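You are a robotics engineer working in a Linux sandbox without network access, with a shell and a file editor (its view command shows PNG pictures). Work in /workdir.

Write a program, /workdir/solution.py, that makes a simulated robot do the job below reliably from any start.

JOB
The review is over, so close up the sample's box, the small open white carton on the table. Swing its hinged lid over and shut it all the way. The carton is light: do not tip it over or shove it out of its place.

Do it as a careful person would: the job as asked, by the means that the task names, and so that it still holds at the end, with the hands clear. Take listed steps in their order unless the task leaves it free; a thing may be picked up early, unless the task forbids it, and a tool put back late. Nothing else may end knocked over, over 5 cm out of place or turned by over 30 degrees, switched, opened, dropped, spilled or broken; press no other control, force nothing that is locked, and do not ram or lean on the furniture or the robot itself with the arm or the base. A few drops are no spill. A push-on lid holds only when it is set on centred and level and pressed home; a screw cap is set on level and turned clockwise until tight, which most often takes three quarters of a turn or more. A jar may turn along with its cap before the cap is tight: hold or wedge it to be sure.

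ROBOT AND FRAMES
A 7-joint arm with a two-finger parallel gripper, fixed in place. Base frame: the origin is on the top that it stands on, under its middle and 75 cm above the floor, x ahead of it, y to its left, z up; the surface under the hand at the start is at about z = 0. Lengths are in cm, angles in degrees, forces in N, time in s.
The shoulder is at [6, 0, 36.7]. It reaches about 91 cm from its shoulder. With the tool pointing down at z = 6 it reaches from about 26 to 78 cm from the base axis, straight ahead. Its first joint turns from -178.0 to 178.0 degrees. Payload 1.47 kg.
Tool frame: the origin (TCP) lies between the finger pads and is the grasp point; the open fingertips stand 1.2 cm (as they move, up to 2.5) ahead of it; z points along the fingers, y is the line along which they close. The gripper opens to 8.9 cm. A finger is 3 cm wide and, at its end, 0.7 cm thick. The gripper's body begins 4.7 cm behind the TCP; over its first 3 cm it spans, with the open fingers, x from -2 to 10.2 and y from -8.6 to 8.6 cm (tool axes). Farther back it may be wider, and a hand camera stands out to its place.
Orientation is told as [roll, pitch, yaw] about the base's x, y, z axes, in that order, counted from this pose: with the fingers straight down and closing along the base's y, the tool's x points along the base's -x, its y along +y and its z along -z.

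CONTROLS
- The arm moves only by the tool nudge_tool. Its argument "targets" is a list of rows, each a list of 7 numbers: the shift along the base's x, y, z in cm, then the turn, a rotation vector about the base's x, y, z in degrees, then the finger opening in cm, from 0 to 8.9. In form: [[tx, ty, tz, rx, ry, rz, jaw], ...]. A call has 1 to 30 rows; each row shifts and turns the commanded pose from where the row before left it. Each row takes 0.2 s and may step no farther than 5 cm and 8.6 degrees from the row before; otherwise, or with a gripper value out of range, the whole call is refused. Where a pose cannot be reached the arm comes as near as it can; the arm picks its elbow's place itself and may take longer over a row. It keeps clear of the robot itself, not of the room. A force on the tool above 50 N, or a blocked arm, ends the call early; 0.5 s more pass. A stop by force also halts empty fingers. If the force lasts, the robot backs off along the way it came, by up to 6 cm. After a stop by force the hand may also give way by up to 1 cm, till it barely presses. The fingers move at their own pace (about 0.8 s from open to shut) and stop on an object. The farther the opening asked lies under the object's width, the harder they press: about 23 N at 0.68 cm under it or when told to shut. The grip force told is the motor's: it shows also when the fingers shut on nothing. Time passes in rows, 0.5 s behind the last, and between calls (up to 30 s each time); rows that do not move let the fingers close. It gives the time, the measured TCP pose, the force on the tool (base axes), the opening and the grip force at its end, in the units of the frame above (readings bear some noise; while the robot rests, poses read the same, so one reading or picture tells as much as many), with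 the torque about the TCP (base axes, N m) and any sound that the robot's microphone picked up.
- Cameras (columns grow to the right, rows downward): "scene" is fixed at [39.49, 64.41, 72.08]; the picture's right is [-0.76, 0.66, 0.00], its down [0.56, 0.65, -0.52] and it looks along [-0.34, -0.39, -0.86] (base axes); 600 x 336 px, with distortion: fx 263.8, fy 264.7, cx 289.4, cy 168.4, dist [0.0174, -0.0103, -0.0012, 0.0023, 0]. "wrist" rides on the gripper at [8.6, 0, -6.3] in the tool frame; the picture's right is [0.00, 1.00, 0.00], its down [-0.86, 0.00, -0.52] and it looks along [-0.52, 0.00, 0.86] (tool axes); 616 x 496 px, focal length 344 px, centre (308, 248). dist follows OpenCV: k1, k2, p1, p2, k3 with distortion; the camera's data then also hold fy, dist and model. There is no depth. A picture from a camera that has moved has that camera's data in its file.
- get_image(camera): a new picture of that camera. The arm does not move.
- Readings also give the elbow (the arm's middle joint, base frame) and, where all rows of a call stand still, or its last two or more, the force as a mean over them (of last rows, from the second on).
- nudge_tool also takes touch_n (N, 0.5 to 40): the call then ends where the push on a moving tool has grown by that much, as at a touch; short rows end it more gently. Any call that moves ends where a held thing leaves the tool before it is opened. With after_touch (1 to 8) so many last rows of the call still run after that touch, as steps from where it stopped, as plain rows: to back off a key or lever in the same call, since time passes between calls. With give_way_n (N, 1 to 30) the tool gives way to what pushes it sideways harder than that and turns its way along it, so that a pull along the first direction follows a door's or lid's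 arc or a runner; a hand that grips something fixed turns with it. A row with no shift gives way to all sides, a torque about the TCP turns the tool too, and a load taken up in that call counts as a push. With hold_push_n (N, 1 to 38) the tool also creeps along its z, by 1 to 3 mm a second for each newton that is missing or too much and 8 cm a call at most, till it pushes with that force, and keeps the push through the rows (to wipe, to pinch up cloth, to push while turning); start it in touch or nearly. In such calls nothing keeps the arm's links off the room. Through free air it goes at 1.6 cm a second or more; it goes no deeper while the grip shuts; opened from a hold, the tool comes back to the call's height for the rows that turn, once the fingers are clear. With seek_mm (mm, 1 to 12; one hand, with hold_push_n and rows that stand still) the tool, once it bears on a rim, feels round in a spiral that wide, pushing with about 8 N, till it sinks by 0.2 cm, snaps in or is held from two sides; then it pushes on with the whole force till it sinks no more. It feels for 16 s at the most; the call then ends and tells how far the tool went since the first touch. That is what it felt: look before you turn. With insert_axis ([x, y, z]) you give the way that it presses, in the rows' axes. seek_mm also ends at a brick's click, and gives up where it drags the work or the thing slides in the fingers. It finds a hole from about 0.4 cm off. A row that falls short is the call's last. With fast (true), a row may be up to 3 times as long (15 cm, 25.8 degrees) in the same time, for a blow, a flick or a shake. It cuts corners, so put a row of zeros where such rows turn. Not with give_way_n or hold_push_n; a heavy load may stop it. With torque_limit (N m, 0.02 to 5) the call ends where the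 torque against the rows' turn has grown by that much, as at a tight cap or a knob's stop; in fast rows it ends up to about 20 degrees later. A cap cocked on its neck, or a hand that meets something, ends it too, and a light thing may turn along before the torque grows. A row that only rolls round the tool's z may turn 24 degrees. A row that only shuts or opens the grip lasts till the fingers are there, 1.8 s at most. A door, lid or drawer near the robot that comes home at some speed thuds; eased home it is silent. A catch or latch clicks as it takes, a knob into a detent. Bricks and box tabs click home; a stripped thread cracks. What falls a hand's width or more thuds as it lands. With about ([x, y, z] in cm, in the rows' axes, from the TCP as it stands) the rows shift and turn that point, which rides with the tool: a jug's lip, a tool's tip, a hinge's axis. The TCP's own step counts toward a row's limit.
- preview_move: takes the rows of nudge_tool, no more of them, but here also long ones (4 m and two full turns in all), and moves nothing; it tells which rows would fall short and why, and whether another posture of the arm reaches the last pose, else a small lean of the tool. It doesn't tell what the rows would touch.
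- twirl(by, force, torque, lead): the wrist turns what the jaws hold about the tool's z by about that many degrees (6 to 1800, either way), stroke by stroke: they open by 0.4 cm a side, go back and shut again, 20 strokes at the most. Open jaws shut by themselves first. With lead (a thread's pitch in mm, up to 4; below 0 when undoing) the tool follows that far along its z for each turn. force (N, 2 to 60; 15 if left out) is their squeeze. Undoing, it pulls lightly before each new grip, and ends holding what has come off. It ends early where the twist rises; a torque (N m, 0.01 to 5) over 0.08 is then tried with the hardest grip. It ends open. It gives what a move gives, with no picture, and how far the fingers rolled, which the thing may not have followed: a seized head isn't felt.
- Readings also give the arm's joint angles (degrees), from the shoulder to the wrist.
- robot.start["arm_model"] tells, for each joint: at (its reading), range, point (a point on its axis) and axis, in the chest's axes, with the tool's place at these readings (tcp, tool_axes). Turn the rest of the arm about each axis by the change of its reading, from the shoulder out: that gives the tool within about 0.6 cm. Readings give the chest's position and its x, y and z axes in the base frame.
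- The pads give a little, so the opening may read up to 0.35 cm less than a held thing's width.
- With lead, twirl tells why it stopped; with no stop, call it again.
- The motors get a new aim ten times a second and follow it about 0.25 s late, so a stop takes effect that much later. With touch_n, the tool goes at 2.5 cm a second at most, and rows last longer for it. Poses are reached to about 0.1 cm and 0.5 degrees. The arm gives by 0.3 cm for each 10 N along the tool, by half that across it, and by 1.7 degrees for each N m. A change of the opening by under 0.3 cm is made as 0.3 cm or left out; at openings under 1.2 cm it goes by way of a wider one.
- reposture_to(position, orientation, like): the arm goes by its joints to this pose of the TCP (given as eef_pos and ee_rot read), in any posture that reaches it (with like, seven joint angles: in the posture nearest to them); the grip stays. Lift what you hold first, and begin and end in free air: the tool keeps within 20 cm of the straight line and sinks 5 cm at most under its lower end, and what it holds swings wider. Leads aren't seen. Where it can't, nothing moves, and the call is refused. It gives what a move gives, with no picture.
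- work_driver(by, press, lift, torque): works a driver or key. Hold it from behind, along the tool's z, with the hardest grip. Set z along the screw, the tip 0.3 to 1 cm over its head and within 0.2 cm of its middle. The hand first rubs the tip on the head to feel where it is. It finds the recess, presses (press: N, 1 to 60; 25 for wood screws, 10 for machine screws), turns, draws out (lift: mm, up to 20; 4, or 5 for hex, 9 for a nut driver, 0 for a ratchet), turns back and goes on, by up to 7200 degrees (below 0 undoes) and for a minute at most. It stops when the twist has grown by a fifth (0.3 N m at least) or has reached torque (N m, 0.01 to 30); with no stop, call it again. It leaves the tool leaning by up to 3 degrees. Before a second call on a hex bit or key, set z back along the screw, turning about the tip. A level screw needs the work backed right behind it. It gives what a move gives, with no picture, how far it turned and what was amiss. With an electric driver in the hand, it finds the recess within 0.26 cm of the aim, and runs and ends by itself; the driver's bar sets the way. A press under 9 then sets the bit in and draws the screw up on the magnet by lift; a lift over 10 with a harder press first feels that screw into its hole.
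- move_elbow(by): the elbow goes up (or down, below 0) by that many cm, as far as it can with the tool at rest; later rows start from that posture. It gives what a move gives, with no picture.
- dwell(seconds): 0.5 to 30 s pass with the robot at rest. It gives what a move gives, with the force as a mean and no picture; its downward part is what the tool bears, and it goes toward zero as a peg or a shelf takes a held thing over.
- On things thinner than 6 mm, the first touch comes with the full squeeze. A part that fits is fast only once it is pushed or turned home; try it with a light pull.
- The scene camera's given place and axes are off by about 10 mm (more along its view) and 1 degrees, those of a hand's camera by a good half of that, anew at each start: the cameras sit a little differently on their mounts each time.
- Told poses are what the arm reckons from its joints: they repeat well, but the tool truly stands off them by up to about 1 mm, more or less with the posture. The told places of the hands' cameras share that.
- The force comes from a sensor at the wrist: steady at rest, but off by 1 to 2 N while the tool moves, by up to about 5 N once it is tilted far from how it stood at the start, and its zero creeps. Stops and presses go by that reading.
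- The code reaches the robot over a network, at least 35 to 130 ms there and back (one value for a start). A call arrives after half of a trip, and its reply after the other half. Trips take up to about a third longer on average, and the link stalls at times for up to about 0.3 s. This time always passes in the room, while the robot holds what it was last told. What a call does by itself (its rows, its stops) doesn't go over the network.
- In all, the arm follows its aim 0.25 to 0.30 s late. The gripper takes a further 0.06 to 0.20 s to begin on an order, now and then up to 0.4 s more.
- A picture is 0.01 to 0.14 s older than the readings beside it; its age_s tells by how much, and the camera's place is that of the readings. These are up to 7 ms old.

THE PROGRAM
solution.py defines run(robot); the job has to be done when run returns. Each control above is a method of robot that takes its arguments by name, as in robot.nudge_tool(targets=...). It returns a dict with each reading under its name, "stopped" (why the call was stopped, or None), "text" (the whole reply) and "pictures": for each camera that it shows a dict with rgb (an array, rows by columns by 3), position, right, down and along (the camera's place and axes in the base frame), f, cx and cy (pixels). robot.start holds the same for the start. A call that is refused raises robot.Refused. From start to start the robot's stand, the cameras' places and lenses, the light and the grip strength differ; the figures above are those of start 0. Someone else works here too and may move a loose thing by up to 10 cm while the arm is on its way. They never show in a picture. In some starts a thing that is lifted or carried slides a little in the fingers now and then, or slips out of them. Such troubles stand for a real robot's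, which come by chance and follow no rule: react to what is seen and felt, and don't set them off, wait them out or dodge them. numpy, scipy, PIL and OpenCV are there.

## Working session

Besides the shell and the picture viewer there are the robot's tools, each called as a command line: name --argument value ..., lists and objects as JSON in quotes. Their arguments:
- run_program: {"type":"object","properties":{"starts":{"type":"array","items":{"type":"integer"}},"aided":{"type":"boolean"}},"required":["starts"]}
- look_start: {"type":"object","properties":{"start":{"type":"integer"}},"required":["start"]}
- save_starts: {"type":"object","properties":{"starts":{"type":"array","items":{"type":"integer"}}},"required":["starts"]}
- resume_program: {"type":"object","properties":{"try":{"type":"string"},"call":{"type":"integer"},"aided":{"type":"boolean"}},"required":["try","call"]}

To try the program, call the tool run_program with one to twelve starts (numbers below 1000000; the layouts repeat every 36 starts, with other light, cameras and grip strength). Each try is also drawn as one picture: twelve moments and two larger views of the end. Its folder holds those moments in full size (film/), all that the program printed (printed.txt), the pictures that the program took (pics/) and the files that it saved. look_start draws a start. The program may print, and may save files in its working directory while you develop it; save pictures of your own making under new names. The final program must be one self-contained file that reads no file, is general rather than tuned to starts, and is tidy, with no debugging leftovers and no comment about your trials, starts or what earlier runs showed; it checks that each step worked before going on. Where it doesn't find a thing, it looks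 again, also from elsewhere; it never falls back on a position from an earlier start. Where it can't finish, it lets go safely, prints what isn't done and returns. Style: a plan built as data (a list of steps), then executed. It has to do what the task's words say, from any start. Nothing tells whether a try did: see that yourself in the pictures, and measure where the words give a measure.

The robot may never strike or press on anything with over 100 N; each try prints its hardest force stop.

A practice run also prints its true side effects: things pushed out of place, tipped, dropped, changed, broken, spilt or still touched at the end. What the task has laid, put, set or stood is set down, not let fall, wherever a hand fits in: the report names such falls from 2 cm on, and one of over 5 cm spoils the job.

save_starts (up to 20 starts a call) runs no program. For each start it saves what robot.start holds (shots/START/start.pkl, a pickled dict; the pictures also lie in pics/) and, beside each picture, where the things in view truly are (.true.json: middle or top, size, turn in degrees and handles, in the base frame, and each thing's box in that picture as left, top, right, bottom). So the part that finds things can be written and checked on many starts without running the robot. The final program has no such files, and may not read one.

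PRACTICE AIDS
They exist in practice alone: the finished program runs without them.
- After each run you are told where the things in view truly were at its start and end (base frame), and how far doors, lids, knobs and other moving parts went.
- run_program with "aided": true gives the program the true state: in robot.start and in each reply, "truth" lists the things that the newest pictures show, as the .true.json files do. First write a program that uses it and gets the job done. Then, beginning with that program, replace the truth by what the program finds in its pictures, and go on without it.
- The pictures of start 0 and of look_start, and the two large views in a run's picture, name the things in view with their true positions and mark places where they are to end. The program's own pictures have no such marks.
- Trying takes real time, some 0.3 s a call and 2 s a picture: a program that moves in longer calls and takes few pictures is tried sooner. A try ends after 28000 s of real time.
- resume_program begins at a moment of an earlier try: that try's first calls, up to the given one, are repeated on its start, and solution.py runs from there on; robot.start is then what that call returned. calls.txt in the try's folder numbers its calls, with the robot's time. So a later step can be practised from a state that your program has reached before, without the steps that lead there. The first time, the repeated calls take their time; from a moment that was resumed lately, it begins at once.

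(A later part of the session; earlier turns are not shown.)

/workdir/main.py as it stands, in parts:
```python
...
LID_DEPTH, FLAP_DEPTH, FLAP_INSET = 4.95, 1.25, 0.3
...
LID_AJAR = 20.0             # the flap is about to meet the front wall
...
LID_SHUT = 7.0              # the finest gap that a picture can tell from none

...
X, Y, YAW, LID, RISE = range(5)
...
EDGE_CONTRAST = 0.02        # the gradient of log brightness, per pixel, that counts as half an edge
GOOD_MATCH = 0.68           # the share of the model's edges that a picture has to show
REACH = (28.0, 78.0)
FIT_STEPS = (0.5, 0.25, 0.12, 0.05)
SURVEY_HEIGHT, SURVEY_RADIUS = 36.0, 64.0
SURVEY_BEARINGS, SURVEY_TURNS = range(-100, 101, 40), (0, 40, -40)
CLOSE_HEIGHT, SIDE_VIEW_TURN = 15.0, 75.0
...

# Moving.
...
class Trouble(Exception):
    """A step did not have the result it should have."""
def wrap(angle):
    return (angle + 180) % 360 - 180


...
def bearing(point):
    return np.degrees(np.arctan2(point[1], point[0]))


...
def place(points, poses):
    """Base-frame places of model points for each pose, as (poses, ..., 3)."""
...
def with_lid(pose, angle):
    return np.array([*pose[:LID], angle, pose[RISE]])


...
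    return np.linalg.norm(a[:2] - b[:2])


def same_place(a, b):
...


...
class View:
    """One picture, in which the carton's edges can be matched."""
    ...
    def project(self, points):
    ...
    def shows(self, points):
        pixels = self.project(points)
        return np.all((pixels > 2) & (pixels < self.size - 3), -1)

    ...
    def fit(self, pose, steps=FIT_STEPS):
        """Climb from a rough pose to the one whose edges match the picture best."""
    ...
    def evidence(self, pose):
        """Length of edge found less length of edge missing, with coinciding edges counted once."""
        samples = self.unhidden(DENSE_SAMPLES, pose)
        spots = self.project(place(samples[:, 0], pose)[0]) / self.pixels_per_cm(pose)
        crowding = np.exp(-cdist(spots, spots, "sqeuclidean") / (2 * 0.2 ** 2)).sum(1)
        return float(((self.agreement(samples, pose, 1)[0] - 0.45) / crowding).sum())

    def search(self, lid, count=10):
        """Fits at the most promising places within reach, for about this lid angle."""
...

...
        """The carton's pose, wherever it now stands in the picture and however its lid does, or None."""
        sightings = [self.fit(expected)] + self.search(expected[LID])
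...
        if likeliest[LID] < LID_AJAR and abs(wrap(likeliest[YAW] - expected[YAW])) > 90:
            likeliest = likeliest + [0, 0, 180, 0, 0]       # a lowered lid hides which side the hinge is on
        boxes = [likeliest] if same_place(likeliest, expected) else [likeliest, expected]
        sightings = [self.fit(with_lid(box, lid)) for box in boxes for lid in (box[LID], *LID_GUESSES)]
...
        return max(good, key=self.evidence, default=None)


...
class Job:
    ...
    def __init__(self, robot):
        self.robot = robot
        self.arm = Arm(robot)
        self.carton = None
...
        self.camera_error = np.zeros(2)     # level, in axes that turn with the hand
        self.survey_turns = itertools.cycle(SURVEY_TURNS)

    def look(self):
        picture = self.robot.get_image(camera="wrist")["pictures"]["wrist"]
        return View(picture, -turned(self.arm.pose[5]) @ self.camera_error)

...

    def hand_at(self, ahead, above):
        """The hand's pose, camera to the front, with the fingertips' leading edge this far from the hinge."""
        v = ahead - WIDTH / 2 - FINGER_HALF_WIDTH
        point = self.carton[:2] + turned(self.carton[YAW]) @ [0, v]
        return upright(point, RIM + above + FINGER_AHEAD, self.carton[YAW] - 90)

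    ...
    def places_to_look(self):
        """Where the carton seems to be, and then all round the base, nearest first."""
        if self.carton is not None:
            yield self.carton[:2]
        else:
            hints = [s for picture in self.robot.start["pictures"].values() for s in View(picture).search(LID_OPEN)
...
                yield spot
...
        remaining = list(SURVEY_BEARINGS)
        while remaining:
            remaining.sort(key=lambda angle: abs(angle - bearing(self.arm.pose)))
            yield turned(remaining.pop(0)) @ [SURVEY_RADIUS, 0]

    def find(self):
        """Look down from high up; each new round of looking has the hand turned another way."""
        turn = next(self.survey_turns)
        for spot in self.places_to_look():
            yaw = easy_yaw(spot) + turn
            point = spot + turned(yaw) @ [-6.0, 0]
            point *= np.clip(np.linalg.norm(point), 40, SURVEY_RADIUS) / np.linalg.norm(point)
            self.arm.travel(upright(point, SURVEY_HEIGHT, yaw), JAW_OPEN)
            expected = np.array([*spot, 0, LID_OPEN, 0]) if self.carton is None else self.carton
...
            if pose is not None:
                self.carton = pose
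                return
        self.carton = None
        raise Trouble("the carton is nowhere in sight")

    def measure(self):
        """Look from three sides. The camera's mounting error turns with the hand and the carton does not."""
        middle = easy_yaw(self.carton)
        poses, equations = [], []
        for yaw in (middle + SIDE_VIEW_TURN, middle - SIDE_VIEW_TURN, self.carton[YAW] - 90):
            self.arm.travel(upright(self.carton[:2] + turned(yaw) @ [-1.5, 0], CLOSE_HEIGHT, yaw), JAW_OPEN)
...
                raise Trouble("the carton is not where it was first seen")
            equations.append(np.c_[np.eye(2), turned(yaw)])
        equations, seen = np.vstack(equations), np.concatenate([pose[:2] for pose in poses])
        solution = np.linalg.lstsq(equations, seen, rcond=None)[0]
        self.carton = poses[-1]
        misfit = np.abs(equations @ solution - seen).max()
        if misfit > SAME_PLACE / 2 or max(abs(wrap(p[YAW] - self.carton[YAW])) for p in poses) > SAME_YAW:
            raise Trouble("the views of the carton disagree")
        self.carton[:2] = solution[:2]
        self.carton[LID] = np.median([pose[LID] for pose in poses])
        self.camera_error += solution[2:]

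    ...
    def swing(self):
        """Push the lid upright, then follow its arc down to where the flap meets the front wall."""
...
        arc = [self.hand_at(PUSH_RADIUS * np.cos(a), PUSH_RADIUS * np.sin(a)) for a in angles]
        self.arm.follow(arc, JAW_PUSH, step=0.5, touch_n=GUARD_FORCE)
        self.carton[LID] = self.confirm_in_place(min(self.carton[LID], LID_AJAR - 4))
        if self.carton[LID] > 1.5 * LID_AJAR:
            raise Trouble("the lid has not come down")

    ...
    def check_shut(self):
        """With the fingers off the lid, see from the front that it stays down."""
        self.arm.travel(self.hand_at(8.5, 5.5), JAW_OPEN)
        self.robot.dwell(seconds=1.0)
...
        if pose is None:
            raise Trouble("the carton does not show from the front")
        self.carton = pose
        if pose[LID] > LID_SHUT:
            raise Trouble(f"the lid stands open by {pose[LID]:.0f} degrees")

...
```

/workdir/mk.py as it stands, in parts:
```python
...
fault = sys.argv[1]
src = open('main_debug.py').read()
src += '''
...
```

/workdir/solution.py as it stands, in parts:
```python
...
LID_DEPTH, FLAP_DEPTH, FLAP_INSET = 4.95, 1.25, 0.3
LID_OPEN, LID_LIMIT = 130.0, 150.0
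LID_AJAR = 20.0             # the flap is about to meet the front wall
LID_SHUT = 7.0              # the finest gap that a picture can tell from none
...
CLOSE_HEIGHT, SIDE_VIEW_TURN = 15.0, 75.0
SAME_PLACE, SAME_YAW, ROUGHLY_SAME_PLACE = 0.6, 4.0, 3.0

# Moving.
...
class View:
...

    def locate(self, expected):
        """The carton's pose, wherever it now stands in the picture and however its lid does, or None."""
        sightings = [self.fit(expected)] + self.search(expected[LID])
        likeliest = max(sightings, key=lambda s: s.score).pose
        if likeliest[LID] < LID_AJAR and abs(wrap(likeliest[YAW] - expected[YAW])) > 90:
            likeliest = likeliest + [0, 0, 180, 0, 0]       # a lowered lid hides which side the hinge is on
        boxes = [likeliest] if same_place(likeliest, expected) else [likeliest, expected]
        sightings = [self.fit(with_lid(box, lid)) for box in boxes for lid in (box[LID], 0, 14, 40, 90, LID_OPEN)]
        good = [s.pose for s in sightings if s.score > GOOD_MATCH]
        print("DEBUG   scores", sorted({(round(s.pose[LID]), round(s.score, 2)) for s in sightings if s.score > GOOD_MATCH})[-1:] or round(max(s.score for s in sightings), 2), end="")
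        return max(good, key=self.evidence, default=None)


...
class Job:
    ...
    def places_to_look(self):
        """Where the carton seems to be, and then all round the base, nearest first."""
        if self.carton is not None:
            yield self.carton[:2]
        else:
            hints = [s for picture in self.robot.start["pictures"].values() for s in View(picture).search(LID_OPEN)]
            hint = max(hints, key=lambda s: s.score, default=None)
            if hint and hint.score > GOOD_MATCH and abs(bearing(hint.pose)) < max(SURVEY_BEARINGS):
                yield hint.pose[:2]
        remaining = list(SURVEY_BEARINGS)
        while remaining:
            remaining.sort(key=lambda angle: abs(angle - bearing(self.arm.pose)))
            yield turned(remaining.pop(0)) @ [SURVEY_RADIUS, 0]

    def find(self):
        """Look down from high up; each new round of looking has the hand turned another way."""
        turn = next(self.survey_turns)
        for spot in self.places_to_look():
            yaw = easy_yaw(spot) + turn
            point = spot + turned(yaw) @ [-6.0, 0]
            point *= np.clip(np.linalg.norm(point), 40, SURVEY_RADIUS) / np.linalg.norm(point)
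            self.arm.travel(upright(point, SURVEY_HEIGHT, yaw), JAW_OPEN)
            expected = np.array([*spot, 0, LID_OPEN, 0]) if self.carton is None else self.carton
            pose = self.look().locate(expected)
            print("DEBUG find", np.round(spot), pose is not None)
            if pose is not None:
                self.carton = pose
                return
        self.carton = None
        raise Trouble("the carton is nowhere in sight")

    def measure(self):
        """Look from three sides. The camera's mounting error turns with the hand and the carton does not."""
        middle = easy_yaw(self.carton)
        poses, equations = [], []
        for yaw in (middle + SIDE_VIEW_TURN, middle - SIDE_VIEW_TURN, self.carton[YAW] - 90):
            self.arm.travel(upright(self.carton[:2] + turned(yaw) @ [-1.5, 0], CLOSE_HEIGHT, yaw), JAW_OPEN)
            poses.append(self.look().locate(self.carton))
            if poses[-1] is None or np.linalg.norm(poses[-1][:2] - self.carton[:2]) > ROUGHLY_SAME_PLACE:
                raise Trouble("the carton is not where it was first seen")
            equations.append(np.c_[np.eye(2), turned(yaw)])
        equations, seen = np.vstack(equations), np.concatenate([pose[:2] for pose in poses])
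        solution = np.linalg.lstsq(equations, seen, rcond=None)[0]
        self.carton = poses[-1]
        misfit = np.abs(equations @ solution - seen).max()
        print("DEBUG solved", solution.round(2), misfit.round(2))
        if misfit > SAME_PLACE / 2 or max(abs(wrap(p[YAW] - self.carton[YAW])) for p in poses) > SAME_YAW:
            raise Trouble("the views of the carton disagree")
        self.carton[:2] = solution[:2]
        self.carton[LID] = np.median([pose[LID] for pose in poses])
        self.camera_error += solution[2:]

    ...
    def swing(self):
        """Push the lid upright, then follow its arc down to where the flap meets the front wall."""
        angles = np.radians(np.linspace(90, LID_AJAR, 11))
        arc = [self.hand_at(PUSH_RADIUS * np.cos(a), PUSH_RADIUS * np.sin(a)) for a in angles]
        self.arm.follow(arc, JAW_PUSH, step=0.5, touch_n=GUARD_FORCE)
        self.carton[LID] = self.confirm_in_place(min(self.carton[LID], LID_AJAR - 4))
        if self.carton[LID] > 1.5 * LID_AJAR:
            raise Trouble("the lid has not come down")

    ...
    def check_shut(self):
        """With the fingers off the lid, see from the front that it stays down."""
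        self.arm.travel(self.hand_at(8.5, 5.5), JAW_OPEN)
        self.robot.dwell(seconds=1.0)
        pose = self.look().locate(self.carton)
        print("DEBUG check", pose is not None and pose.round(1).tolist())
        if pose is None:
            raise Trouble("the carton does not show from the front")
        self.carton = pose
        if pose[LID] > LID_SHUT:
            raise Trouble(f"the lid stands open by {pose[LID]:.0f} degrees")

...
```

```bash
cd /workdir && python - <<'EOF'
s = open('main_debug.py').read()

def rep(a, b):
    global s
    assert s.count(a) == 1, (s.count(a), a)
    s = s.replace(a, b)

rep('''LID_OPEN, LID_LIMIT = 130.0, 150.0
''', '''LID_OPEN, LID_UPRIGHT, LID_LIMIT = 130.0, 90.0, 150.0
''')
rep('''SAME_PLACE, SAME_YAW, ROUGHLY_SAME_PLACE = 0.6, 4.0, 3.0
''', '''SAME_PLACE, SAME_YAW, ROUGHLY_SAME_PLACE, NEARBY = 0.6, 4.0, 3.0, 12.0
''')
rep('''def same_place(a, b):
    return np.linalg.norm(a[:2] - b[:2]) < SAME_PLACE and abs(wrap(a[YAW] - b[YAW])) < SAME_YAW
''', '''def apart(a, b):
    return np.linalg.norm(a[:2] - b[:2])


def same_place(a, b):
    return apart(a, b) < SAME_PLACE and abs(wrap(a[YAW] - b[YAW])) < SAME_YAW
''')
rep('''    def locate(self, expected):
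        """The carton's pose, wherever it now stands in the picture and however its lid does, or None."""
        sightings = [self.fit(expected)] + self.search(expected[LID])
        likeliest = max(sightings, key=lambda s: s.score).pose
''', '''    def locate(self, expected, plausible):
        """The carton's pose, wherever it now stands in the picture and however its lid does, or None."""
        sightings = [self.fit(expected)] + self.search(expected[LID])
        likeliest = max(sightings, key=lambda s: (plausible(s.pose), s.score)).pose
''')
rep('''        good = [s.pose for s in sightings if s.score > GOOD_MATCH]
''', '''        good = [s.pose for s in sightings if s.score > GOOD_MATCH and plausible(s.pose)]
''')
rep('''        self.carton = None
        self.camera_error''', '''        self.carton = None
        self.swung_at = None
        self.camera_error''')
rep('''    def hand_at(self, ahead, above):
''', '''    def plausible(self, pose):
        """Many things look like a shut box, so a lowered lid counts only near where the hand has swung it."""
        return pose[LID] > LID_UPRIGHT or (self.swung_at is not None and apart(pose, self.swung_at) < NEARBY)

    def hand_at(self, ahead, above):
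''')
rep('''        else:
            hints = [s for picture in self.robot.start["pictures"].values() for s in View(picture).search(LID_OPEN)]
            hint = max(hints, key=lambda s: s.score, default=None)
            if hint and hint.score > GOOD_MATCH and abs(bearing(hint.pose)) < max(SURVEY_BEARINGS):
                yield hint.pose[:2]
''', '''        else:
            hints = [s for picture in self.robot.start["pictures"].values() for s in View(picture).search(LID_OPEN)
                     if s.match > GOOD_MATCH and s.in_view > 0.5 and abs(bearing(s.pose)) < max(SURVEY_BEARINGS)]
            while hints:
                spot = max(hints, key=lambda s: s.match).pose[:2]
                yield spot
                hints = [s for s in hints if apart(s.pose, spot) > NEARBY]
''')
rep('pose = self.look().locate(expected)', 'pose = self.look().locate(expected, self.plausible)')
rep('''poses.append(self.look().locate(self.carton))
            if poses[-1] is None or np.linalg.norm(poses[-1][:2] - self.carton[:2]) > ROUGHLY_SAME_PLACE:''',
 '''poses.append(self.look().locate(self.carton, self.plausible))
            if poses[-1] is None or apart(poses[-1], self.carton) > ROUGHLY_SAME_PLACE:''')
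rep('pose = self.look().locate(self.carton)', 'pose = self.look().locate(self.carton, self.plausible)')
rep('''        angles = np.radians(np.linspace(90, LID_AJAR, 11))
''', '''        self.swung_at = self.carton[:2].copy()
        angles = np.radians(np.linspace(LID_UPRIGHT, LID_AJAR, 11))
''')
rep('for lid in (box[LID], 0, 14, 40, 90, LID_OPEN)]', 'for lid in (box[LID], *LID_GUESSES)]')
rep('''LID_SHUT = 7.0 ''', '''LID_GUESSES = (0.0, 14.0, 40.0, LID_UPRIGHT, LID_OPEN)
LID_SHUT = 7.0 ''')
open('main_debug.py', 'w').write(s)
EOF
grep -v DEBUG main_debug.py > main.py
cat > tv6.py <<'EOF'
# every wrist picture taken so far: what does a first search (open lid only, no prior) accept?
import json, glob, sys, numpy as np
from PIL import Image
from multiprocessing import Pool
import main as m
TRUE=[(25,54.7),(30,54.7),(30,59.7)]
def load(f):
    d={k:(np.array(v) if isinstance(v,list) else v) for k,v in json.load(open(f[:-4]+'.json')).items()}
    d['rgb']=np.array(Image.open(f).convert('RGB')); return d
def one(f):
    v=m.View(load(f))
    ss=v.search(m.LID_OPEN)
    bad=[x for x in ss if min(np.linalg.norm(x.pose[:2]-t) for t in TRUE)>=8]
    if not bad: return f,0,None
    b=max(bad,key=lambda x:x.score)
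    fits=[v.fit(m.with_lid(b.pose,l)) for l in (b.pose[3],*m.LID_GUESSES)]
    fits=[x for x in fits if x.pose[3]>90]
    b=max(fits,key=lambda x:x.score)
    return f,round(b.score,2),b.pose.round().tolist()
if __name__=='__main__':
    fs=sorted(glob.glob('runs/011_start8/pics/0[012]*_wrist.png')+glob.glob('runs/0[01][0189]_*/pics/00[3-6]_wrist.png')+glob.glob('shots/*/pics/000_wrist.png'))
    with Pool(2) as P: rs=P.map(one,fs)
    print(len(rs))
    for r in sorted(rs,key=lambda r:-r[1])[:12]: print(r)
EOF
OMP_NUM_THREADS=1 OPENBLAS_NUM_THREADS=1 python tv6.py
```

```text
76
('runs/008_start13/pics/003_wrist.png', 0.7, [30.0, 35.0, -1.0, 140.0, 0.0])
('runs/008_start40/pics/003_wrist.png', 0.7, [30.0, 35.0, -1.0, 137.0, 1.0])
('runs/010_start13/pics/003_wrist.png', 0.7, [30.0, 35.0, -1.0, 140.0, -0.0])
('runs/011_start5/pics/003_wrist.png', 0.7, [30.0, 29.0, -0.0, 136.0, 1.0])
('runs/010_start68/pics/006_wrist.png', 0.69, [30.0, 30.0, -1.0, 137.0, 0.0])
('runs/011_start10/pics/003_wrist.png', 0.69, [30.0, 29.0, -0.0, 137.0, -1.0])
('runs/008_start32/pics/006_wrist.png', 0.68, [30.0, 30.0, -2.0, 137.0, -0.0])
('runs/010_start41/pics/003_wrist.png', 0.68, [31.0, 30.0, -2.0, 136.0, -0.0])
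('runs/010_start50/pics/003_wrist.png', 0.68, [30.0, 31.0, -2.0, 136.0, -0.0])
('runs/008_start0/pics/003_wrist.png', 0.66, [26.0, 30.0, 0.0, 136.0, -1.0])
('runs/010_start86/pics/003_wrist.png', 0.65, [30.0, 29.0, 0.0, 137.0, -1.0])
('runs/010_start75/pics/003_wrist.png', 0.64, [24.0, 29.0, -2.0, 136.0, -1.0])
```

```bash
cd /workdir && cat > tv7.py <<'EOF'
import json, glob, sys, numpy as np, pickle, cv2
from PIL import Image
from multiprocessing import Pool
import main as m
from tv6 import load, TRUE
G=np.array([c+(a-c)*i+(b-c)*j for c,a,b in m.PANELS for i in np.linspace(.15,.85,5) for j in np.linspace(.15,.85,5)])
def stats(v,pose):
    P=m.place(G,pose)[0]; P=P[v.shows(P)]
    if not len(P): return None
    px=v.project(P).round().astype(int)
    c=v.channels[px[:,1],px[:,0]]
    tint=np.hypot(c[:,1],c[:,2])/2
    rel=c[:,0]-np.percentile(v.channels[...,0],90)
    return [round(float(x),2) for x in (*np.percentile(tint,[50,75,90]),*np.percentile(rel,[50,25]))]
def one(f):
    v=m.View(load(f))
    out=[]
    for lid in (130,0):
      for s in v.search(lid):
        if s.match>0.6 and s.in_view>0.5:
            d=min(np.linalg.norm(s.pose[:2]-t) for t in TRUE)
            kind='T' if d<3 and abs(m.wrap(s.pose[2]+26))<6 else 'F' if d>9 else '?'
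            out.append((kind,f,round(s.score,2),s.pose.round().tolist(),stats(v,s.pose)))
    return out
if __name__=='__main__':
    fs=sorted(glob.glob('runs/011_start8/pics/*_wrist.png')+glob.glob('runs/01[0]_*/pics/0*_wrist.png')+glob.glob('runs/0[01][189]_*/pics/00[3-6]_wrist.png')+glob.glob('shots/*/pics/000_*.png'))
    with Pool(2) as P: rs=sum(P.map(one,fs),[])
    pickle.dump(rs,open('/tmp/tv7.pkl','wb'))
    for kind in 'TF':
      for cam in ('wrist','scene'):
        for name,sel in (('open',lambda l:l>90),('low',lambda l:l<=90)):
            a=np.array([r[4] for r in rs if r[0]==kind and cam in r[1] and sel(r[3][3])])
            if len(a): print(kind,cam,name,len(a),'min',a.min(0),'med',np.median(a,0).round(2),'max',a.max(0))
EOF
time OMP_NUM_THREADS=1 OPENBLAS_NUM_THREADS=1 python tv7.py
```

```text
T wrist open 83 min [ 0.02  0.04  0.05 -0.52 -0.8 ] med [ 0.04  0.06  0.08 -0.35 -0.59] max [ 0.1   0.17  0.18  0.1  -0.11]
T wrist low 81 min [ 0.01  0.04  0.05 -0.69 -0.81] med [ 0.04  0.06  0.08 -0.4  -0.65] max [ 0.11  0.13  0.15  0.19 -0.21]
T scene open 28 min [ 0.02  0.03  0.06 -0.4  -0.64] med [ 0.04  0.07  0.09 -0.15 -0.41] max [ 0.13  0.15  0.18  0.09 -0.17]
T scene low 24 min [ 0.03  0.05  0.06 -0.59 -0.84] med [ 0.06  0.08  0.1  -0.32 -0.56] max [ 0.11  0.19  0.21  0.02 -0.32]
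F wrist open 25 min [ 0.03  0.07  0.08 -0.89 -1.48] med [ 0.06  0.11  0.25 -0.7  -0.95] max [ 0.52  0.56  0.65  0.18 -0.47]
F wrist low 97 min [ 0.01  0.03  0.03 -1.42 -1.66] med [ 0.05  0.1   0.21 -0.54 -0.93] max [0.51 0.58 0.61 0.36 0.11]
F scene open 39 min [ 0.01  0.02  0.03 -1.2  -1.45] med [ 0.05  0.11  0.18 -0.4  -0.69] max [0.12 0.23 0.44 0.33 0.32]
F scene low 81 min [ 0.    0.02  0.03 -1.39 -1.53] med [ 0.04  0.08  0.15 -0.4  -0.71] max [0.39 0.44 0.46 0.33 0.32]
real	5m48.383s
user	11m11.870s
sys	0m5.489s
```

```bash
cd /workdir && python - <<'EOF'
import pickle
rs=pickle.load(open('/tmp/tv7.pkl','rb'))
seen=set()
for r in sorted(rs,key=lambda r:-r[2]):
    if r[0]=='F' and 'wrist' in r[1] and r[2]>0.63:
        k=(r[1],r[3][3]>90)
        if k in seen: continue
        seen.add(k)
        print(r[1][5:],r[2],[int(x) for x in r[3]],r[4])
print()
for r in sorted([r for r in rs if r[0]=='T' and 'wrist' in r[1] and r[3][3]>90],key=lambda r:r[2])[:14]: print(r[1],r[2],[int(x) for x in r[3]],r[4])
EOF
```

```text
011_start8/pics/010_wrist.png 0.81 [31, 28, -1, 3, -1] [0.04, 0.07, 0.09, 0.08, -0.44]
/35/pics/000_wrist.png 0.78 [28, 22, 181, 2, 0] [0.02, 0.09, 0.12, -0.19, -0.28]
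010_start86/pics/000_wrist.png 0.77 [30, 29, -2, 0, 0] [0.04, 0.08, 0.12, -0.37, -0.92]
011_start8/pics/003_wrist.png 0.77 [31, 28, -2, 0, 0] [0.05, 0.07, 0.09, -0.41, -0.8]
011_start8/pics/035_wrist.png 0.76 [31, 29, -3, 0, 0] [0.06, 0.09, 0.11, -0.75, -1.1]
011_start8/pics/013_wrist.png 0.75 [30, 28, -1, 0, 0] [0.02, 0.1, 0.13, -0.16, -0.81]
010_start13/pics/003_wrist.png 0.74 [30, 35, 358, 0, 1] [0.05, 0.09, 0.11, -0.64, -0.88]
011_start5/pics/003_wrist.png 0.74 [30, 29, -2, 0, 1] [0.04, 0.09, 0.14, -0.71, -0.94]
008_start13/pics/003_wrist.png 0.73 [30, 35, 357, 0, 0] [0.05, 0.09, 0.1, -0.56, -0.83]
008_start32/pics/006_wrist.png 0.73 [30, 30, -3, 0, 1] [0.04, 0.07, 0.12, -0.66, -0.85]
008_start40/pics/003_wrist.png 0.73 [30, 35, -2, 0, 1] [0.03, 0.07, 0.09, -0.57, -0.86]
010_start41/pics/003_wrist.png 0.73 [31, 30, -3, 0, 0] [0.03, 0.07, 0.1, -0.59, -0.93]
010_start86/pics/003_wrist.png 0.73 [30, 30, -2, 0, 1] [0.04, 0.08, 0.12, -0.68, -0.96]
008_start0/pics/003_wrist.png 0.72 [25, 30, -2, 0, -1] [0.06, 0.11, 0.14, -0.7, -0.84]
010_start50/pics/003_wrist.png 0.72 [30, 31, 357, 0, 0] [0.04, 0.07, 0.1, -0.67, -0.89]
010_start68/pics/006_wrist.png 0.72 [30, 30, -2, 0, 0] [0.05, 0.08, 0.11, -0.64, -0.82]
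010_start75/pics/003_wrist.png 0.72 [24, 29, -3, 0, -1] [0.04, 0.08, 0.11, -0.78, -1.01]
011_start10/pics/003_wrist.png 0.72 [30, 29, -2, 0, 0] [0.05, 0.08, 0.12, -0.68, -0.91]
011_start5/pics/006_wrist.png 0.72 [30, 29, 0, 0, 1] [0.09, 0.13, 0.24, -0.87, -1.28]
011_start8/pics/035_wrist.png 0.72 [31, 28, 176, 142, 0] [0.06, 0.09, 0.15, -0.86, -1.23]
011_start6/pics/003_wrist.png 0.71 [24, 30, -3, 0, -1] [0.06, 0.09, 0.12, -0.73, -0.93]
/2/pics/000_wrist.png 0.71 [29, 29, -1, 0, 1] [0.07, 0.13, 0.15, -0.52, -1.26]
008_start13/pics/003_wrist.png 0.7 [30, 35, -1, 140, 0] [0.05, 0.1, 0.13, -0.45, -0.72]
008_start40/pics/003_wrist.png 0.7 [30, 35, -1, 137, 1] [0.05, 0.09, 0.21, -0.47, -0.94]
010_start13/pics/003_wrist.png 0.7 [30, 35, -1, 140, 0] [0.03, 0.09, 0.12, -0.66, -0.91]
011_start5/pics/003_wrist.png 0.7 [30, 29, 0, 136, 1] [0.08, 0.17, 0.35, -0.72, -0.98]
011_start8/pics/032_wrist.png 0.7 [31, 28, -2, 0, -1] [0.07, 0.1, 0.16, -0.71, -1.15]
010_start68/pics/006_wrist.png 0.69 [30, 30, -1, 136, 0] [0.06, 0.11, 0.28, -0.68, -0.92]
011_start10/pics/003_wrist.png 0.69 [30, 29, 0, 137, -1] [0.07, 0.11, 0.22, -0.7, -0.88]
008_start32/pics/006_wrist.png 0.68 [30, 30, -2, 137, 0] [0.05, 0.11, 0.22, -0.63, -0.83]
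010_start41/pics/003_wrist.png 0.68 [31, 30, -2, 136, 0] [0.05, 0.11, 0.25, -0.7, -0.96]
010_start50/pics/003_wrist.png 0.68 [30, 31, -2, 136, 0] [0.05, 0.12, 0.31, -0.63, -0.91]
011_start8/pics/020_wrist.png 0.67 [30, 28, 0, 0, 0] [0.06, 0.08, 0.11, -0.53, -1.1]
/16/pics/000_wrist.png 0.67 [29, 30, 1, 0, 0] [0.04, 0.11, 0.27, -0.58, -1.26]
/30/pics/000_wrist.png 0.67 [30, 28, -3, 0, -1] [0.05, 0.13, 0.17, -0.51, -0.96]
/10/pics/000_wrist.png 0.66 [31, 29, -1, 0, -2] [0.05, 0.09, 0.13, -0.51, -0.99]
/11/pics/000_wrist.png 0.66 [30, 33, -1, 0, 0] [0.05, 0.1, 0.17, -0.43, -0.56]
/28/pics/000_wrist.png 0.66 [26, 24, 89, 0, -2] [0.16, 0.29, 0.35, -0.92, -1.13]
008_start0/pics/003_wrist.png 0.65 [26, 30, 1, 137, -1] [0.06, 0.14, 0.28, -0.63, -0.85]
008_start32/pics/003_wrist.png 0.65 [0, 50, 163, 0, 0] [0.5, 0.53, 0.55, -0.84, -0.88]
010_start86/pics/003_wrist.png 0.65 [30, 29, 0, 137, -1] [0.05, 0.11, 0.29, -0.38, -0.97]
011_start8/pics/029_wrist.png 0.65 [30, 28, 268, 0, 0] [0.03, 0.05, 0.29, -0.31, -0.93]
/0/pics/000_wrist.png 0.65 [25, 27, 159, 14, 0] [0.05, 0.13, 0.39, -0.46, -0.95]
/22/pics/000_wrist.png 0.65 [30, 29, -1, 0, 0] [0.04, 0.08, 0.11, -0.52, -1.0]
/29/pics/000_wrist.png 0.65 [31, 24, 90, 1, -2] [0.09, 0.21, 0.4, -0.47, -0.89]
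/6/pics/000_wrist.png 0.65 [56, 2, 269, 0, -2] [0.49, 0.55, 0.59, -0.95, -1.03]
010_start75/pics/003_wrist.png 0.64 [24, 29, 0, 150, -1] [0.07, 0.1, 0.18, -0.76, -1.04]
010_start75/pics/012_wrist.png 0.64 [23, 27, 265, 1, -1] [0.03, 0.08, 0.27, -0.7, -1.0]
/15/pics/000_wrist.png 0.64 [54, -10, 322, 2, 1] [0.37, 0.49, 0.54, -1.26, -1.42]
/4/pics/000_wrist.png 0.64 [30, 34, -2, 0, 0] [0.04, 0.1, 0.13, -0.53, -0.99]

runs/010_start13/pics/015_wrist.png 0.48 [30, 60, 334, 141, 0] [0.04, 0.07, 0.18, -0.36, -0.52]
runs/011_start8/pics/046_wrist.png 0.51 [30, 54, 334, 141, 0] [0.05, 0.07, 0.15, -0.39, -0.51]
runs/010_start75/pics/014_wrist.png 0.52 [25, 54, 333, 150, -2] [0.05, 0.08, 0.1, -0.46, -0.8]
runs/010_start75/pics/017_wrist.png 0.52 [24, 54, 333, 138, -2] [0.05, 0.07, 0.16, -0.5, -0.66]
runs/010_start75/pics/017_wrist.png 0.52 [24, 54, 333, 138, -2] [0.05, 0.07, 0.15, -0.5, -0.66]
runs/011_start6/pics/006_wrist.png 0.6 [25, 53, 333, 150, -2] [0.04, 0.06, 0.08, -0.34, -0.65]
runs/010_start13/pics/003_wrist.png 0.61 [31, 62, 334, 100, -2] [0.05, 0.17, 0.18, -0.48, -0.68]
runs/010_start50/pics/014_wrist.png 0.61 [30, 56, 334, 132, 0] [0.07, 0.08, 0.09, -0.49, -0.6]
runs/010_start75/pics/027_wrist.png 0.61 [24, 54, 334, 105, -1] [0.03, 0.15, 0.17, 0.1, -0.26]
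runs/010_start41/pics/017_wrist.png 0.62 [31, 55, 333, 132, -1] [0.05, 0.06, 0.07, -0.51, -0.58]
runs/011_start8/pics/003_wrist.png 0.62 [30, 54, 334, 129, -1] [0.03, 0.05, 0.05, -0.06, -0.26]
runs/011_start8/pics/003_wrist.png 0.62 [30, 54, 334, 129, -1] [0.03, 0.05, 0.05, -0.06, -0.26]
runs/010_start50/pics/017_wrist.png 0.63 [30, 55, 333, 132, 0] [0.07, 0.08, 0.09, -0.5, -0.58]
runs/010_start13/pics/017_wrist.png 0.65 [30, 60, 334, 132, 0] [0.03, 0.05, 0.06, -0.49, -0.58]
```

```bash
cd /workdir && python - <<'EOF'
s = open('main_debug.py').read()

def rep(a, b):
    global s
    assert s.count(a) == 1, (s.count(a), a)
    s = s.replace(a, b)

rep('''GOOD_MATCH = 0.68           # the share of the model's edges that a picture has to show
''', '''GOOD_MATCH = 0.68           # the share of the model's edges that a picture has to show
CLEAR_MATCH = 0.76          # the share at which there is no need to look for a better likeness
''')
rep('''"""The carton's pose, wherever it now stands in the picture and however its lid does, or None."""''',
    '''"""The carton, wherever it now stands in the picture and however its lid does, or None."""''')
rep('''good = [s.pose for s in sightings if s.score > GOOD_MATCH and plausible(s.pose)]''',
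    '''good = [s for s in sightings if s.score > GOOD_MATCH and plausible(s.pose)]''')
rep('return max(good, key=self.evidence, default=None)', 'return max(good, key=lambda s: self.evidence(s.pose), default=None)')
rep('''        turn = next(self.survey_turns)
''', '''        turn = next(self.survey_turns)
        sightings = []
''')
rep('''            pose = self.look().locate(expected, self.plausible)
            print("DEBUG find", np.round(spot), pose is not None)
            if pose is not None:
                self.carton = pose
                return
        self.carton = None
        raise Trouble("the carton is nowhere in sight")
''', '''            seen = self.look().locate(expected, self.plausible)
            print("DEBUG find", np.round(spot), seen and seen.pose.round().tolist())
            if seen:
                sightings.append(seen)
                if seen.score > CLEAR_MATCH:
                    break
        if not sightings:
            self.carton = None
            raise Trouble("the carton is nowhere in sight")
        self.carton = max(sightings, key=lambda s: s.score).pose
''')
rep('''            poses.append(self.look().locate(self.carton, self.plausible))
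            if poses[-1] is None or apart(poses[-1], self.carton) > ROUGHLY_SAME_PLACE:
                raise Trouble("the carton is not where it was first seen")
''', '''            seen = self.look().locate(self.carton, self.plausible)
            if not seen or apart(seen.pose, self.carton) > ROUGHLY_SAME_PLACE:
                raise Trouble("the carton is not where it was first seen")
            poses.append(seen.pose)
''')
rep('''        equations, seen = np.vstack(equations), np.concatenate([pose[:2] for pose in poses])
        solution = np.linalg.lstsq(equations, seen, rcond=None)[0]
''', '''        equations, places = np.vstack(equations), np.concatenate([pose[:2] for pose in poses])
        solution = np.linalg.lstsq(equations, places, rcond=None)[0]
''')
rep('equations @ solution - seen', 'equations @ solution - places')
rep('''        pose = self.look().locate(self.carton, self.plausible)
        print("DEBUG check", pose is not None and pose.round(1).tolist())
        if pose is None:
            raise Trouble("the carton does not show from the front")
        self.carton = pose
        if pose[LID] > LID_SHUT:
            raise Trouble(f"the lid stands open by {pose[LID]:.0f} degrees")
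''', '''        seen = self.look().locate(self.carton, self.plausible)
        print("DEBUG check", seen and seen.pose.round(1).tolist())
        if not seen:
            raise Trouble("the carton does not show from the front")
        self.carton = seen.pose
        if self.carton[LID] > LID_SHUT:
            raise Trouble(f"the lid stands open by {self.carton[LID]:.0f} degrees")
''')
open('main_debug.py', 'w').write(s)
EOF
grep -v DEBUG main_debug.py > main.py
python mk.py '_skip_once("press the lid home")' && python -c "import solution"
```

```text
(no output)
```

run_program --starts '[8,15,12]'

```text
start 8: the program ran to its end; ended at 116 s after 44 calls; force stops 0; side effects: none; picture: runs/012_start8/film.png
truly, at the start (base frame, cm): small carton lid middle [28.2, 51.0, 5.1], turned to 130.0 degrees (shut 0.0, open 150.0); steel parts dish middle [45.5, 25.0, 1.5], turned -90.0 degrees; turntable button middle [51.7, 18.0, 1.8], slid to -0.0 (shut 0.0, open 0.2); digital scale middle [30.0, 25.0, 1.1], turned -90.0 degrees; turntable platter middle [61.0, 18.0, 3.3], turned to -0.0 degrees (shut 0.0, open 360.0); display turntable middle [59.5, 18.0, 1.4], turned -90.0 degrees; scale power button middle [24.4, 29.6, 1.8], slid to -0.0 (shut 0.0, open 0.2); tare button middle [24.4, 20.4, 1.8], slid to -0.0 (shut 0.0, open 0.2); zip bag middle [43.1, 49.7, 0.4], its own corners [[41.5, 53.1, 0.2], [40.7, 46.9, 0.4], [44.7, 46.5, 0.5], [45.3, 52.7, 0.5]], 100% lying open; pocket clip middle [42.3, 50.2, 0.2], turned -94.0 degrees; torch button middle [35.5, 2.5, 2.8], slid to -0.0 (shut 0.0, open 0.2); pocket torch middle [35.0, 4.0, 1.5], turned -72.0 degrees; star driver middle [68.2, 2.2, 7.6], turned -90.0 degrees; calliper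 slider middle [23.3, 10.6, 0.7], slid to 1.2 (shut 0.0, open 14.5); harmonica middle [30.0, 55.0, 1.3], turned -28.0 degrees; carton middle [30.0, 54.7, 1.5], turned -26.0 degrees
truly, at the end (base frame, cm): small carton lid middle [30.2, 55.2, 2.9], turned to -0.0 degrees (shut 0.0, open 150.0); carton middle [30.1, 55.0, 1.5], turned -26.0 degrees; pocket clip middle [42.2, 50.2, 0.2], turned -94.0 degrees; zip bag middle [43.0, 49.7, 0.4], its own corners [[41.4, 53.1, 0.2], [40.7, 46.9, 0.4], [44.7, 46.5, 0.5], [45.3, 52.7, 0.5]], 100% lying open; clip screw middle [44.0, 50.8, 0.2], turned 12.0 degrees; table cloth middle [47.1, 70.0, 0.0], its own corners [[19.9, 99.4, 0.1], [18.9, 38.6, 0.1], [74.2, 39.3, 0.1], [74.5, 100.7, 0.1]], 100% lying open; scale power button middle [24.4, 29.6, 1.8], slid to -0.0 (shut 0.0, open 0.2); digital scale middle [30.0, 25.0, 1.1], turned -90.0 degrees; steel parts dish middle [45.5, 25.0, 1.5], turned -90.0 degrees; tare button middle [24.4, 20.4, 1.8], slid to -0.0 (shut 0.0, open 0.2)
truly, parts that move: small carton lid turns from 0 (shut) to 150 (open) degrees: 130 at the start, -0 to 130 on the way, -0 at the end; turntable button slides from 0 (shut) to 2 (open) mm: -0 at the start, -0 to -0 on the way, -0 at the end; turntable platter turns from 0 (shut) to 360 (open) degrees: -0 at the start, -0 to -0 on the way, -0 at the end; scale power button slides from 0 (shut) to 2 (open) mm: -0 at the start, -0 to -0 on the way, -0 at the end; tare button slides from 0 (shut) to 2 (open) mm: -0 at the start, -0 to -0 on the way, -0 at the end; torch button slides from 0 (shut) to 2 (open) mm: -0 at the start, -0 to -0 on the way, -0 at the end; calliper slider slides from 0 (shut) to 145 (open) mm: 12 at the start, 12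 to 12 on the way, 12 at the end
DEBUG   scores [(129, 0.85)]DEBUG find [31. 57.] [31.0, 54.0, 334.0, 129.0, -1.0]
DEBUG   scores [(131, 0.86)]DEBUG   scores [(131, 0.86)]DEBUG   scores [(132, 0.85)]DEBUG solved [30.07 54.79  0.68  0.52] 0.03
DEBUG confirm [0.0, 0.2, 0.0, -1.0, 0.1] 0.82
DEBUG confirm [0.1, 0.2, -0.2, 0.7, 0.1] 0.84
DEBUG confirm [0.1, 0.2, 0.0, -110.9, 0.3] 0.83
FAULT skip press the lid home
DEBUG   scores [(20, 0.9)]DEBUG check [30.2, 55.0, 333.8, 20.3, -0.3]
Could not check that the lid is shut: the lid stands open by 20 degrees.
DEBUG   scores [(21, 0.81)]DEBUG find [30. 55.] [30.0, 55.0, 334.0, 21.0, -0.0]
DEBUG   scores 0.62Could not measure the carton: the carton is not where it was first seen.
DEBUG   scores [(21, 0.82)]DEBUG find [30. 55.] [30.0, 55.0, 334.0, 21.0, -1.0]
DEBUG   scores [(21, 0.84)]DEBUG   scores [(21, 0.88)]DEBUG   scores [(21, 0.9)]DEBUG solved [30.14 54.76 -0.19 -0.08] 0.04
DEBUG confirm [0.0, -0.0, 0.2, 1.0, -0.2] 0.89
DEBUG confirm [-0.0, 0.0, 0.2, 1.2, -0.1] 0.86
DEBUG confirm [0.0, 0.0, -0.2, -0.4, 0.1] 0.83
DEBUG press 0.35 0.00 4.1
DEBUG   scores [(4, 0.86)]DEBUG check [30.2, 54.9, 333.8, 3.7, -0.3]
The carton is shut.

start 15: the program ran to its end; ended at 106 s after 45 calls; force stops 0; side effects: none; picture: runs/012_start15/film.png
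truly, at the start (base frame, cm): small carton lid middle [28.2, 56.0, 5.1], turned to 130.0 degrees (shut 0.0, open 150.0); scale power button middle [24.4, 34.6, 1.8], slid to -0.0 (shut 0.0, open 0.2); tare button middle [24.4, 25.4, 1.8], slid to -0.0 (shut 0.0, open 0.2); digital scale middle [30.0, 30.0, 1.1], turned -90.0 degrees; calliper slider middle [23.3, 15.6, 0.7], slid to 1.2 (shut 0.0, open 14.5); digital calliper middle [22.4, 9.9, 0.4], turned -90.0 degrees; harmonica middle [30.0, 60.0, 1.3], turned -28.0 degrees; carton middle [30.0, 59.7, 1.5], turned -26.0 degrees
truly, at the end (base frame, cm): small carton lid middle [30.3, 60.2, 2.9], turned to 0.1 degrees (shut 0.0, open 150.0); carton middle [30.2, 60.0, 1.5], turned -26.0 degrees; pocket clip middle [42.3, 55.2, 0.2], turned -94.0 degrees; zip bag middle [43.1, 54.7, 0.4], its own corners [[41.5, 58.1, 0.2], [40.7, 51.9, 0.4], [44.7, 51.5, 0.5], [45.3, 57.7, 0.5]], 100% lying open; clip screw middle [44.1, 55.8, 0.2], turned 13.0 degrees; table cloth middle [47.1, 74.9, 0.0], its own corners [[19.9, 104.4, 0.1], [18.9, 43.6, 0.1], [74.2, 44.3, 0.1], [74.5, 105.7, 0.1]], 100% lying open; scale power button middle [24.4, 34.6, 1.8], slid to -0.0 (shut 0.0, open 0.2); ruler middle [59.5, 79.0, 0.2], turned -109.0 degrees; digital scale middle [30.0, 30.0, 1.1], turned -90.0 degrees; steel parts dish middle [45.5, 30.0, 1.5], turned -90.0 degrees; tare button middle [24.4, 25.4, 1.8], slid to -0.0 (shut 0.0, open 0.2)
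truly, parts that move: small carton lid turns from 0 (shut) to 150 (open) degrees: 130 at the start, 0.1 to 130 on the way, 0.1 at the end; scale power button slides from 0 (shut) to 2 (open) mm: -0 at the start, -0 to -0 on the way, -0 at the end; tare button slides from 0 (shut) to 2 (open) mm: -0 at the start, -0 to -0 on the way, -0 at the end; calliper slider slides from 0 (shut) to 145 (open) mm: 12 at the start, 12 to 12 on the way, 12 at the end; turntable button slides from 0 (shut) to 2 (open) mm: -0 at the start, -0 to -0 on the way, -0 at the end; turntable platter turns from 0 (shut) to 360 (open) degrees: -0 at the start, -0 to -0 on the way, -0 at the end; torch button slides from 0 (shut) to 2 (open) mm: -0 at the start, -0 to -0 on the way, -0 at the end
DEBUG   scores 0.48DEBUG find [32. 32.] None
DEBUG   scores [(129, 0.87)]DEBUG find [32. 55.] [30.0, 60.0, 334.0, 129.0, -1.0]
DEBUG   scores [(130, 0.86)]DEBUG   scores [(131, 0.85)]DEBUG   scores [(134, 0.83)]DEBUG solved [ 3.000e+01  5.969e+01 -3.000e-02 -4.800e-01] 0.04
DEBUG confirm [0.1, 0.2, 0.1, 0.0, 0.0] 0.81
DEBUG confirm [0.1, 0.1, 0.2, -0.4, 0.0] 0.85
DEBUG confirm [0.1, 0.3, 0.4, -109.9, 0.3] 0.82
FAULT skip press the lid home
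DEBUG   scores [(21, 0.9)]DEBUG check [30.2, 60.0, 333.8, 21.0, -0.5]
Could not check that the lid is shut: the lid stands open by 21 degrees.
Could not find the carton: the hand fell short of its aim.
Could not find the carton: the hand fell short of its aim.
DEBUG   scores [(24, 0.84)]DEBUG find [30. 60.] [30.0, 60.0, 334.0, 24.0, -1.0]
DEBUG   scores [(13, 0.74)]DEBUG   scores [(8, 0.8)]DEBUG   scores [(21, 0.89)]DEBUG solved [3.017e+01 5.989e+01 2.000e-02 2.000e-02] 0.07
DEBUG confirm [-0.0, 0.1, 0.0, 10.2, -0.2] 0.89
DEBUG confirm [-0.0, 0.1, 0.0, 10.0, -0.1] 0.85
DEBUG confirm [-0.1, 0.1, 0.0, 7.8, 0.1] 0.81
DEBUG press 0.35 -0.06 3.7
DEBUG   scores [(4, 0.86)]DEBUG check [30.2, 60.0, 333.5, 3.7, -0.6]
The carton is shut.

start 12: the program ran to its end; ended at 104 s after 41 calls; force stops 0; side effects: none; picture: runs/012_start12/film.png
truly, at the start (base frame, cm): small carton lid middle [28.2, 51.0, 5.1], turned to 130.0 degrees (shut 0.0, open 150.0); scale power button middle [24.4, 29.6, 1.8], slid to -0.0 (shut 0.0, open 0.2); tare button middle [24.4, 20.4, 1.8], slid to -0.0 (shut 0.0, open 0.2)
truly, at the end (base frame, cm): small carton lid middle [30.2, 55.1, 2.9], turned to -0.0 degrees (shut 0.0, open 150.0); carton middle [30.1, 54.9, 1.5], turned -27.0 degrees; pocket clip middle [42.2, 50.2, 0.2], turned -94.0 degrees; zip bag middle [43.0, 49.7, 0.4], its own corners [[41.4, 53.1, 0.2], [40.7, 46.9, 0.4], [44.6, 46.4, 0.5], [45.2, 52.7, 0.5]], 100% lying open; table cloth middle [47.0, 70.0, 0.0], its own corners [[19.9, 99.4, 0.1], [18.8, 38.6, 0.1], [74.1, 39.3, 0.1], [74.5, 100.7, 0.1]], 100% lying open; scale power button middle [24.4, 29.6, 1.8], slid to -0.0 (shut 0.0, open 0.2); ruler middle [59.5, 74.0,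 0.2], turned -109.0 degrees; digital scale middle [30.0, 25.0, 1.1], turned -90.0 degrees; steel parts dish middle [45.5, 25.0, 1.5], turned -90.0 degrees; tare button middle [24.4, 20.4, 1.8], slid to -0.0 (shut 0.0, open 0.2)
truly, parts that move: small carton lid turns from 0 (shut) to 150 (open) degrees: 130 at the start, -0 to 130 on the way, -0 at the end; scale power button slides from 0 (shut) to 2 (open) mm: -0 at the start, -0 to -0 on the way, -0 at the end; tare button slides from 0 (shut) to 2 (open) mm: -0 at the start, -0 to -0 on the way, -0 at the end; calliper slider slides from 0 (shut) to 145 (open) mm: 12 at the start, 12 to 12 on the way, 12 at the end
DEBUG   scores 0.57DEBUG find [-11.  63.] None
DEBUG   scores [(129, 0.87)]DEBUG find [32. 55.] [30.0, 55.0, 334.0, 129.0, -1.0]
DEBUG   scores [(130, 0.86)]DEBUG   scores [(131, 0.85)]DEBUG   scores [(134, 0.86)]DEBUG solved [30.09 54.68  0.22 -0.58] 0.03
DEBUG confirm [0.2, 0.1, 0.1, 1.4, -0.2] 0.84
DEBUG confirm [0.2, 0.1, 0.0, 0.2, -0.1] 0.84
DEBUG confirm [0.1, 0.1, -0.6, -109.8, 0.3] 0.82
FAULT skip press the lid home
DEBUG   scores [(20, 0.9)]DEBUG check [30.1, 54.8, 332.5, 20.3, -0.6]
Could not check that the lid is shut: the lid stands open by 20 degrees.
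DEBUG   scores [(22, 0.81)]DEBUG find [30. 55.] [30.0, 55.0, 332.0, 22.0, -1.0]
DEBUG   scores [(12, 0.75)]DEBUG   scores [(13, 0.74)]DEBUG   scores [(22, 0.9)]DEBUG solved [3.022e+01 5.472e+01 1.000e-02 3.000e-02] 0.07
DEBUG confirm [-0.0, 0.0, 0.2, 10.9, -0.2] 0.89
DEBUG confirm [-0.0, 0.0, 0.2, 10.3, -0.1] 0.87
DEBUG confirm [-0.1, 0.0, 0.0, 2.9, 0.0] 0.78
DEBUG press 0.35 -0.04 4.8
DEBUG   scores [(4, 0.86)]DEBUG check [30.2, 54.9, 332.2, 3.5, -0.7]
The carton is shut.
```

```bash
cd /workdir && sed -n 20,34p runs/012_start15/calls.txt; python - <<'EOF'
import pickle, numpy as np
st=pickle.load(open('shots/15/start.pkl','rb'))
print(st['arm_model'])
EOF
cat > solution.py <<'EOF'
import numpy as np
from scipy.spatial.transform import Rotation
def run(robot):
    p0=np.array(robot.start['eef_pos']); r0=robot.start['ee_rot']
    shown=False
    for z in (6,11,15,20,28,36):
        line=[]
        for r in range(66,82,2):
            b=np.radians(63)
            goal=np.array([r*np.cos(b),r*np.sin(b),z])
            dyaw=(63-180-r0[2]+180)%360-180
            res=robot.preview_move(targets=[[*(goal-p0).tolist(),0,0,float(dyaw),8.9]])
            if not shown: print({k:v for k,v in res.items() if k!='pictures'}); shown=True
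            line.append((r,res['text'][:110]))
        print(z); 
        ok=line[0][1]
        for r,t in line:
            if t!=ok: print('   ',r,t); break
EOF
```

```text
20 57.2 s get_image
21 60.4 s nudge_tool
22 61.9 s nudge_tool
23 62.7 s nudge_tool
24 63.6 s nudge_tool
25 64.4 s nudge_tool
26 66.4 s nudge_tool
27 66.4 s get_image
28 73.3 s nudge_tool
29 73.3 s get_image
30 80.2 s nudge_tool
31 80.2 s get_image
32 85.6 s nudge_tool
33 85.7 s get_image
34 89.8 s nudge_tool
{'at': [74.82, -19.76, 6.31, 140.52, 2.53, 59.2, -100.55], 'range': [[-175.0, 175.0], [-116.0, 118.0], [-175.0, 175.0], [-3.0, 181.0], [-175.0, 175.0], [-95.0, 178.0], [-175.0, 175.0]], 'point': [[6.0, 0.0, 0.0], [6.0, 0.0, 0.0], [3.41, -9.56, 27.58], [4.13, -4.67, 29.34], [9.9, 28.2, 18.43], [9.9, 28.2, 18.43], [11.28, 35.67, 8.72]], 'axis': [[0.0, 0.0, 1.0], [-0.9651, 0.2619, 0.0], [-0.0886, -0.3263, 0.9411], [-0.9863, 0.1606, -0.0371], [0.1567, 0.8441, -0.5128], [-0.9831, 0.183, 0.0008], [-0.0009, -0.0006, -1.0]], 'slides': [False, False, False, False, False, False, False], 'tcp': [11.27, 35.66, -6.26], 'tool_axes': [[-1.0, -0.0001, 0.0009], [-0.0001, 1.0, -0.0006], [-0.0009, -0.0006, -1.0]]}
```

run_program --starts '[15]'

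```text
start 15: the program ran to its end; ended at 3 s after 48 calls; force stops 0; side effects: none; picture: runs/013_start15/film.png
truly, at the start (base frame, cm): small carton lid middle [28.2, 56.0, 5.1], turned to 130.0 degrees (shut 0.0, open 150.0); scale power button middle [24.4, 34.6, 1.8], slid to -0.0 (shut 0.0, open 0.2); tare button middle [24.4, 25.4, 1.8], slid to -0.0 (shut 0.0, open 0.2); digital scale middle [30.0, 30.0, 1.1], turned -90.0 degrees; calliper slider middle [23.3, 15.6, 0.7], slid to 1.2 (shut 0.0, open 14.5); digital calliper middle [22.4, 9.9, 0.4], turned -90.0 degrees; harmonica middle [30.0, 60.0, 1.3], turned -28.0 degrees; carton middle [30.0, 59.7, 1.5], turned -26.0 degrees
truly, at the end (base frame, cm): small carton lid middle [28.2, 56.0, 5.1], turned to 130.0 degrees (shut 0.0, open 150.0); scale power button middle [24.4, 34.6, 1.8], slid to -0.0 (shut 0.0, open 0.2); tare button middle [24.4, 25.4, 1.8], slid to -0.0 (shut 0.0, open 0.2); digital scale middle [30.0, 30.0, 1.1], turned -90.0 degrees; calliper slider middle [23.3, 15.6, 0.7], slid to 1.2 (shut 0.0, open 14.5); digital calliper middle [22.4, 9.9, 0.4], turned -90.0 degrees; harmonica middle [30.0, 60.0, 1.3], turned -28.0 degrees; carton middle [30.0, 59.7, 1.5], turned -26.0 degrees
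truly, parts that move: small carton lid turns from 0 (shut) to 150 (open) degrees: 130 at the start, 130 to 130 on the way, 130 at the end; scale power button slides from 0 (shut) to 2 (open) mm: -0 at the start, -0 to -0 on the way, -0 at the end; tare button slides from 0 (shut) to 2 (open) mm: -0 at the start, -0 to -0 on the way, -0 at the end; calliper slider slides from 0 (shut) to 145 (open) mm: 12 at the start, 12 to 12 on the way, 12 at the end
{'stopped': None, 'text': 'every row is in reach', 'every row is in reach': ''}
6
    76 would fall short: row 1 (row 1: the arm is stretched; short by 1.3 cm and 3.0 degrees; no clear posture reache
11
    76 would fall short: row 1 (row 1: the arm is stretched; short by 1.1 cm and 3.0 degrees; no clear posture reache
15
    76 would fall short: row 1 (row 1: the arm is stretched; short by 1.1 cm and 3.0 degrees; no clear posture reache
20
    76 would fall short: row 1 (row 1: the arm is stretched; short by 1.5 cm and 4.0 degrees; no clear posture reache
28
    74 would fall short: row 1 (row 1: the arm is stretched; short by 1.0 cm and 3.0 degrees; no clear posture reache
36
    72 would fall short: row 1 (row 1: the arm is stretched; short by 1.5 cm and 5.0 degrees; no clear posture reache
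```

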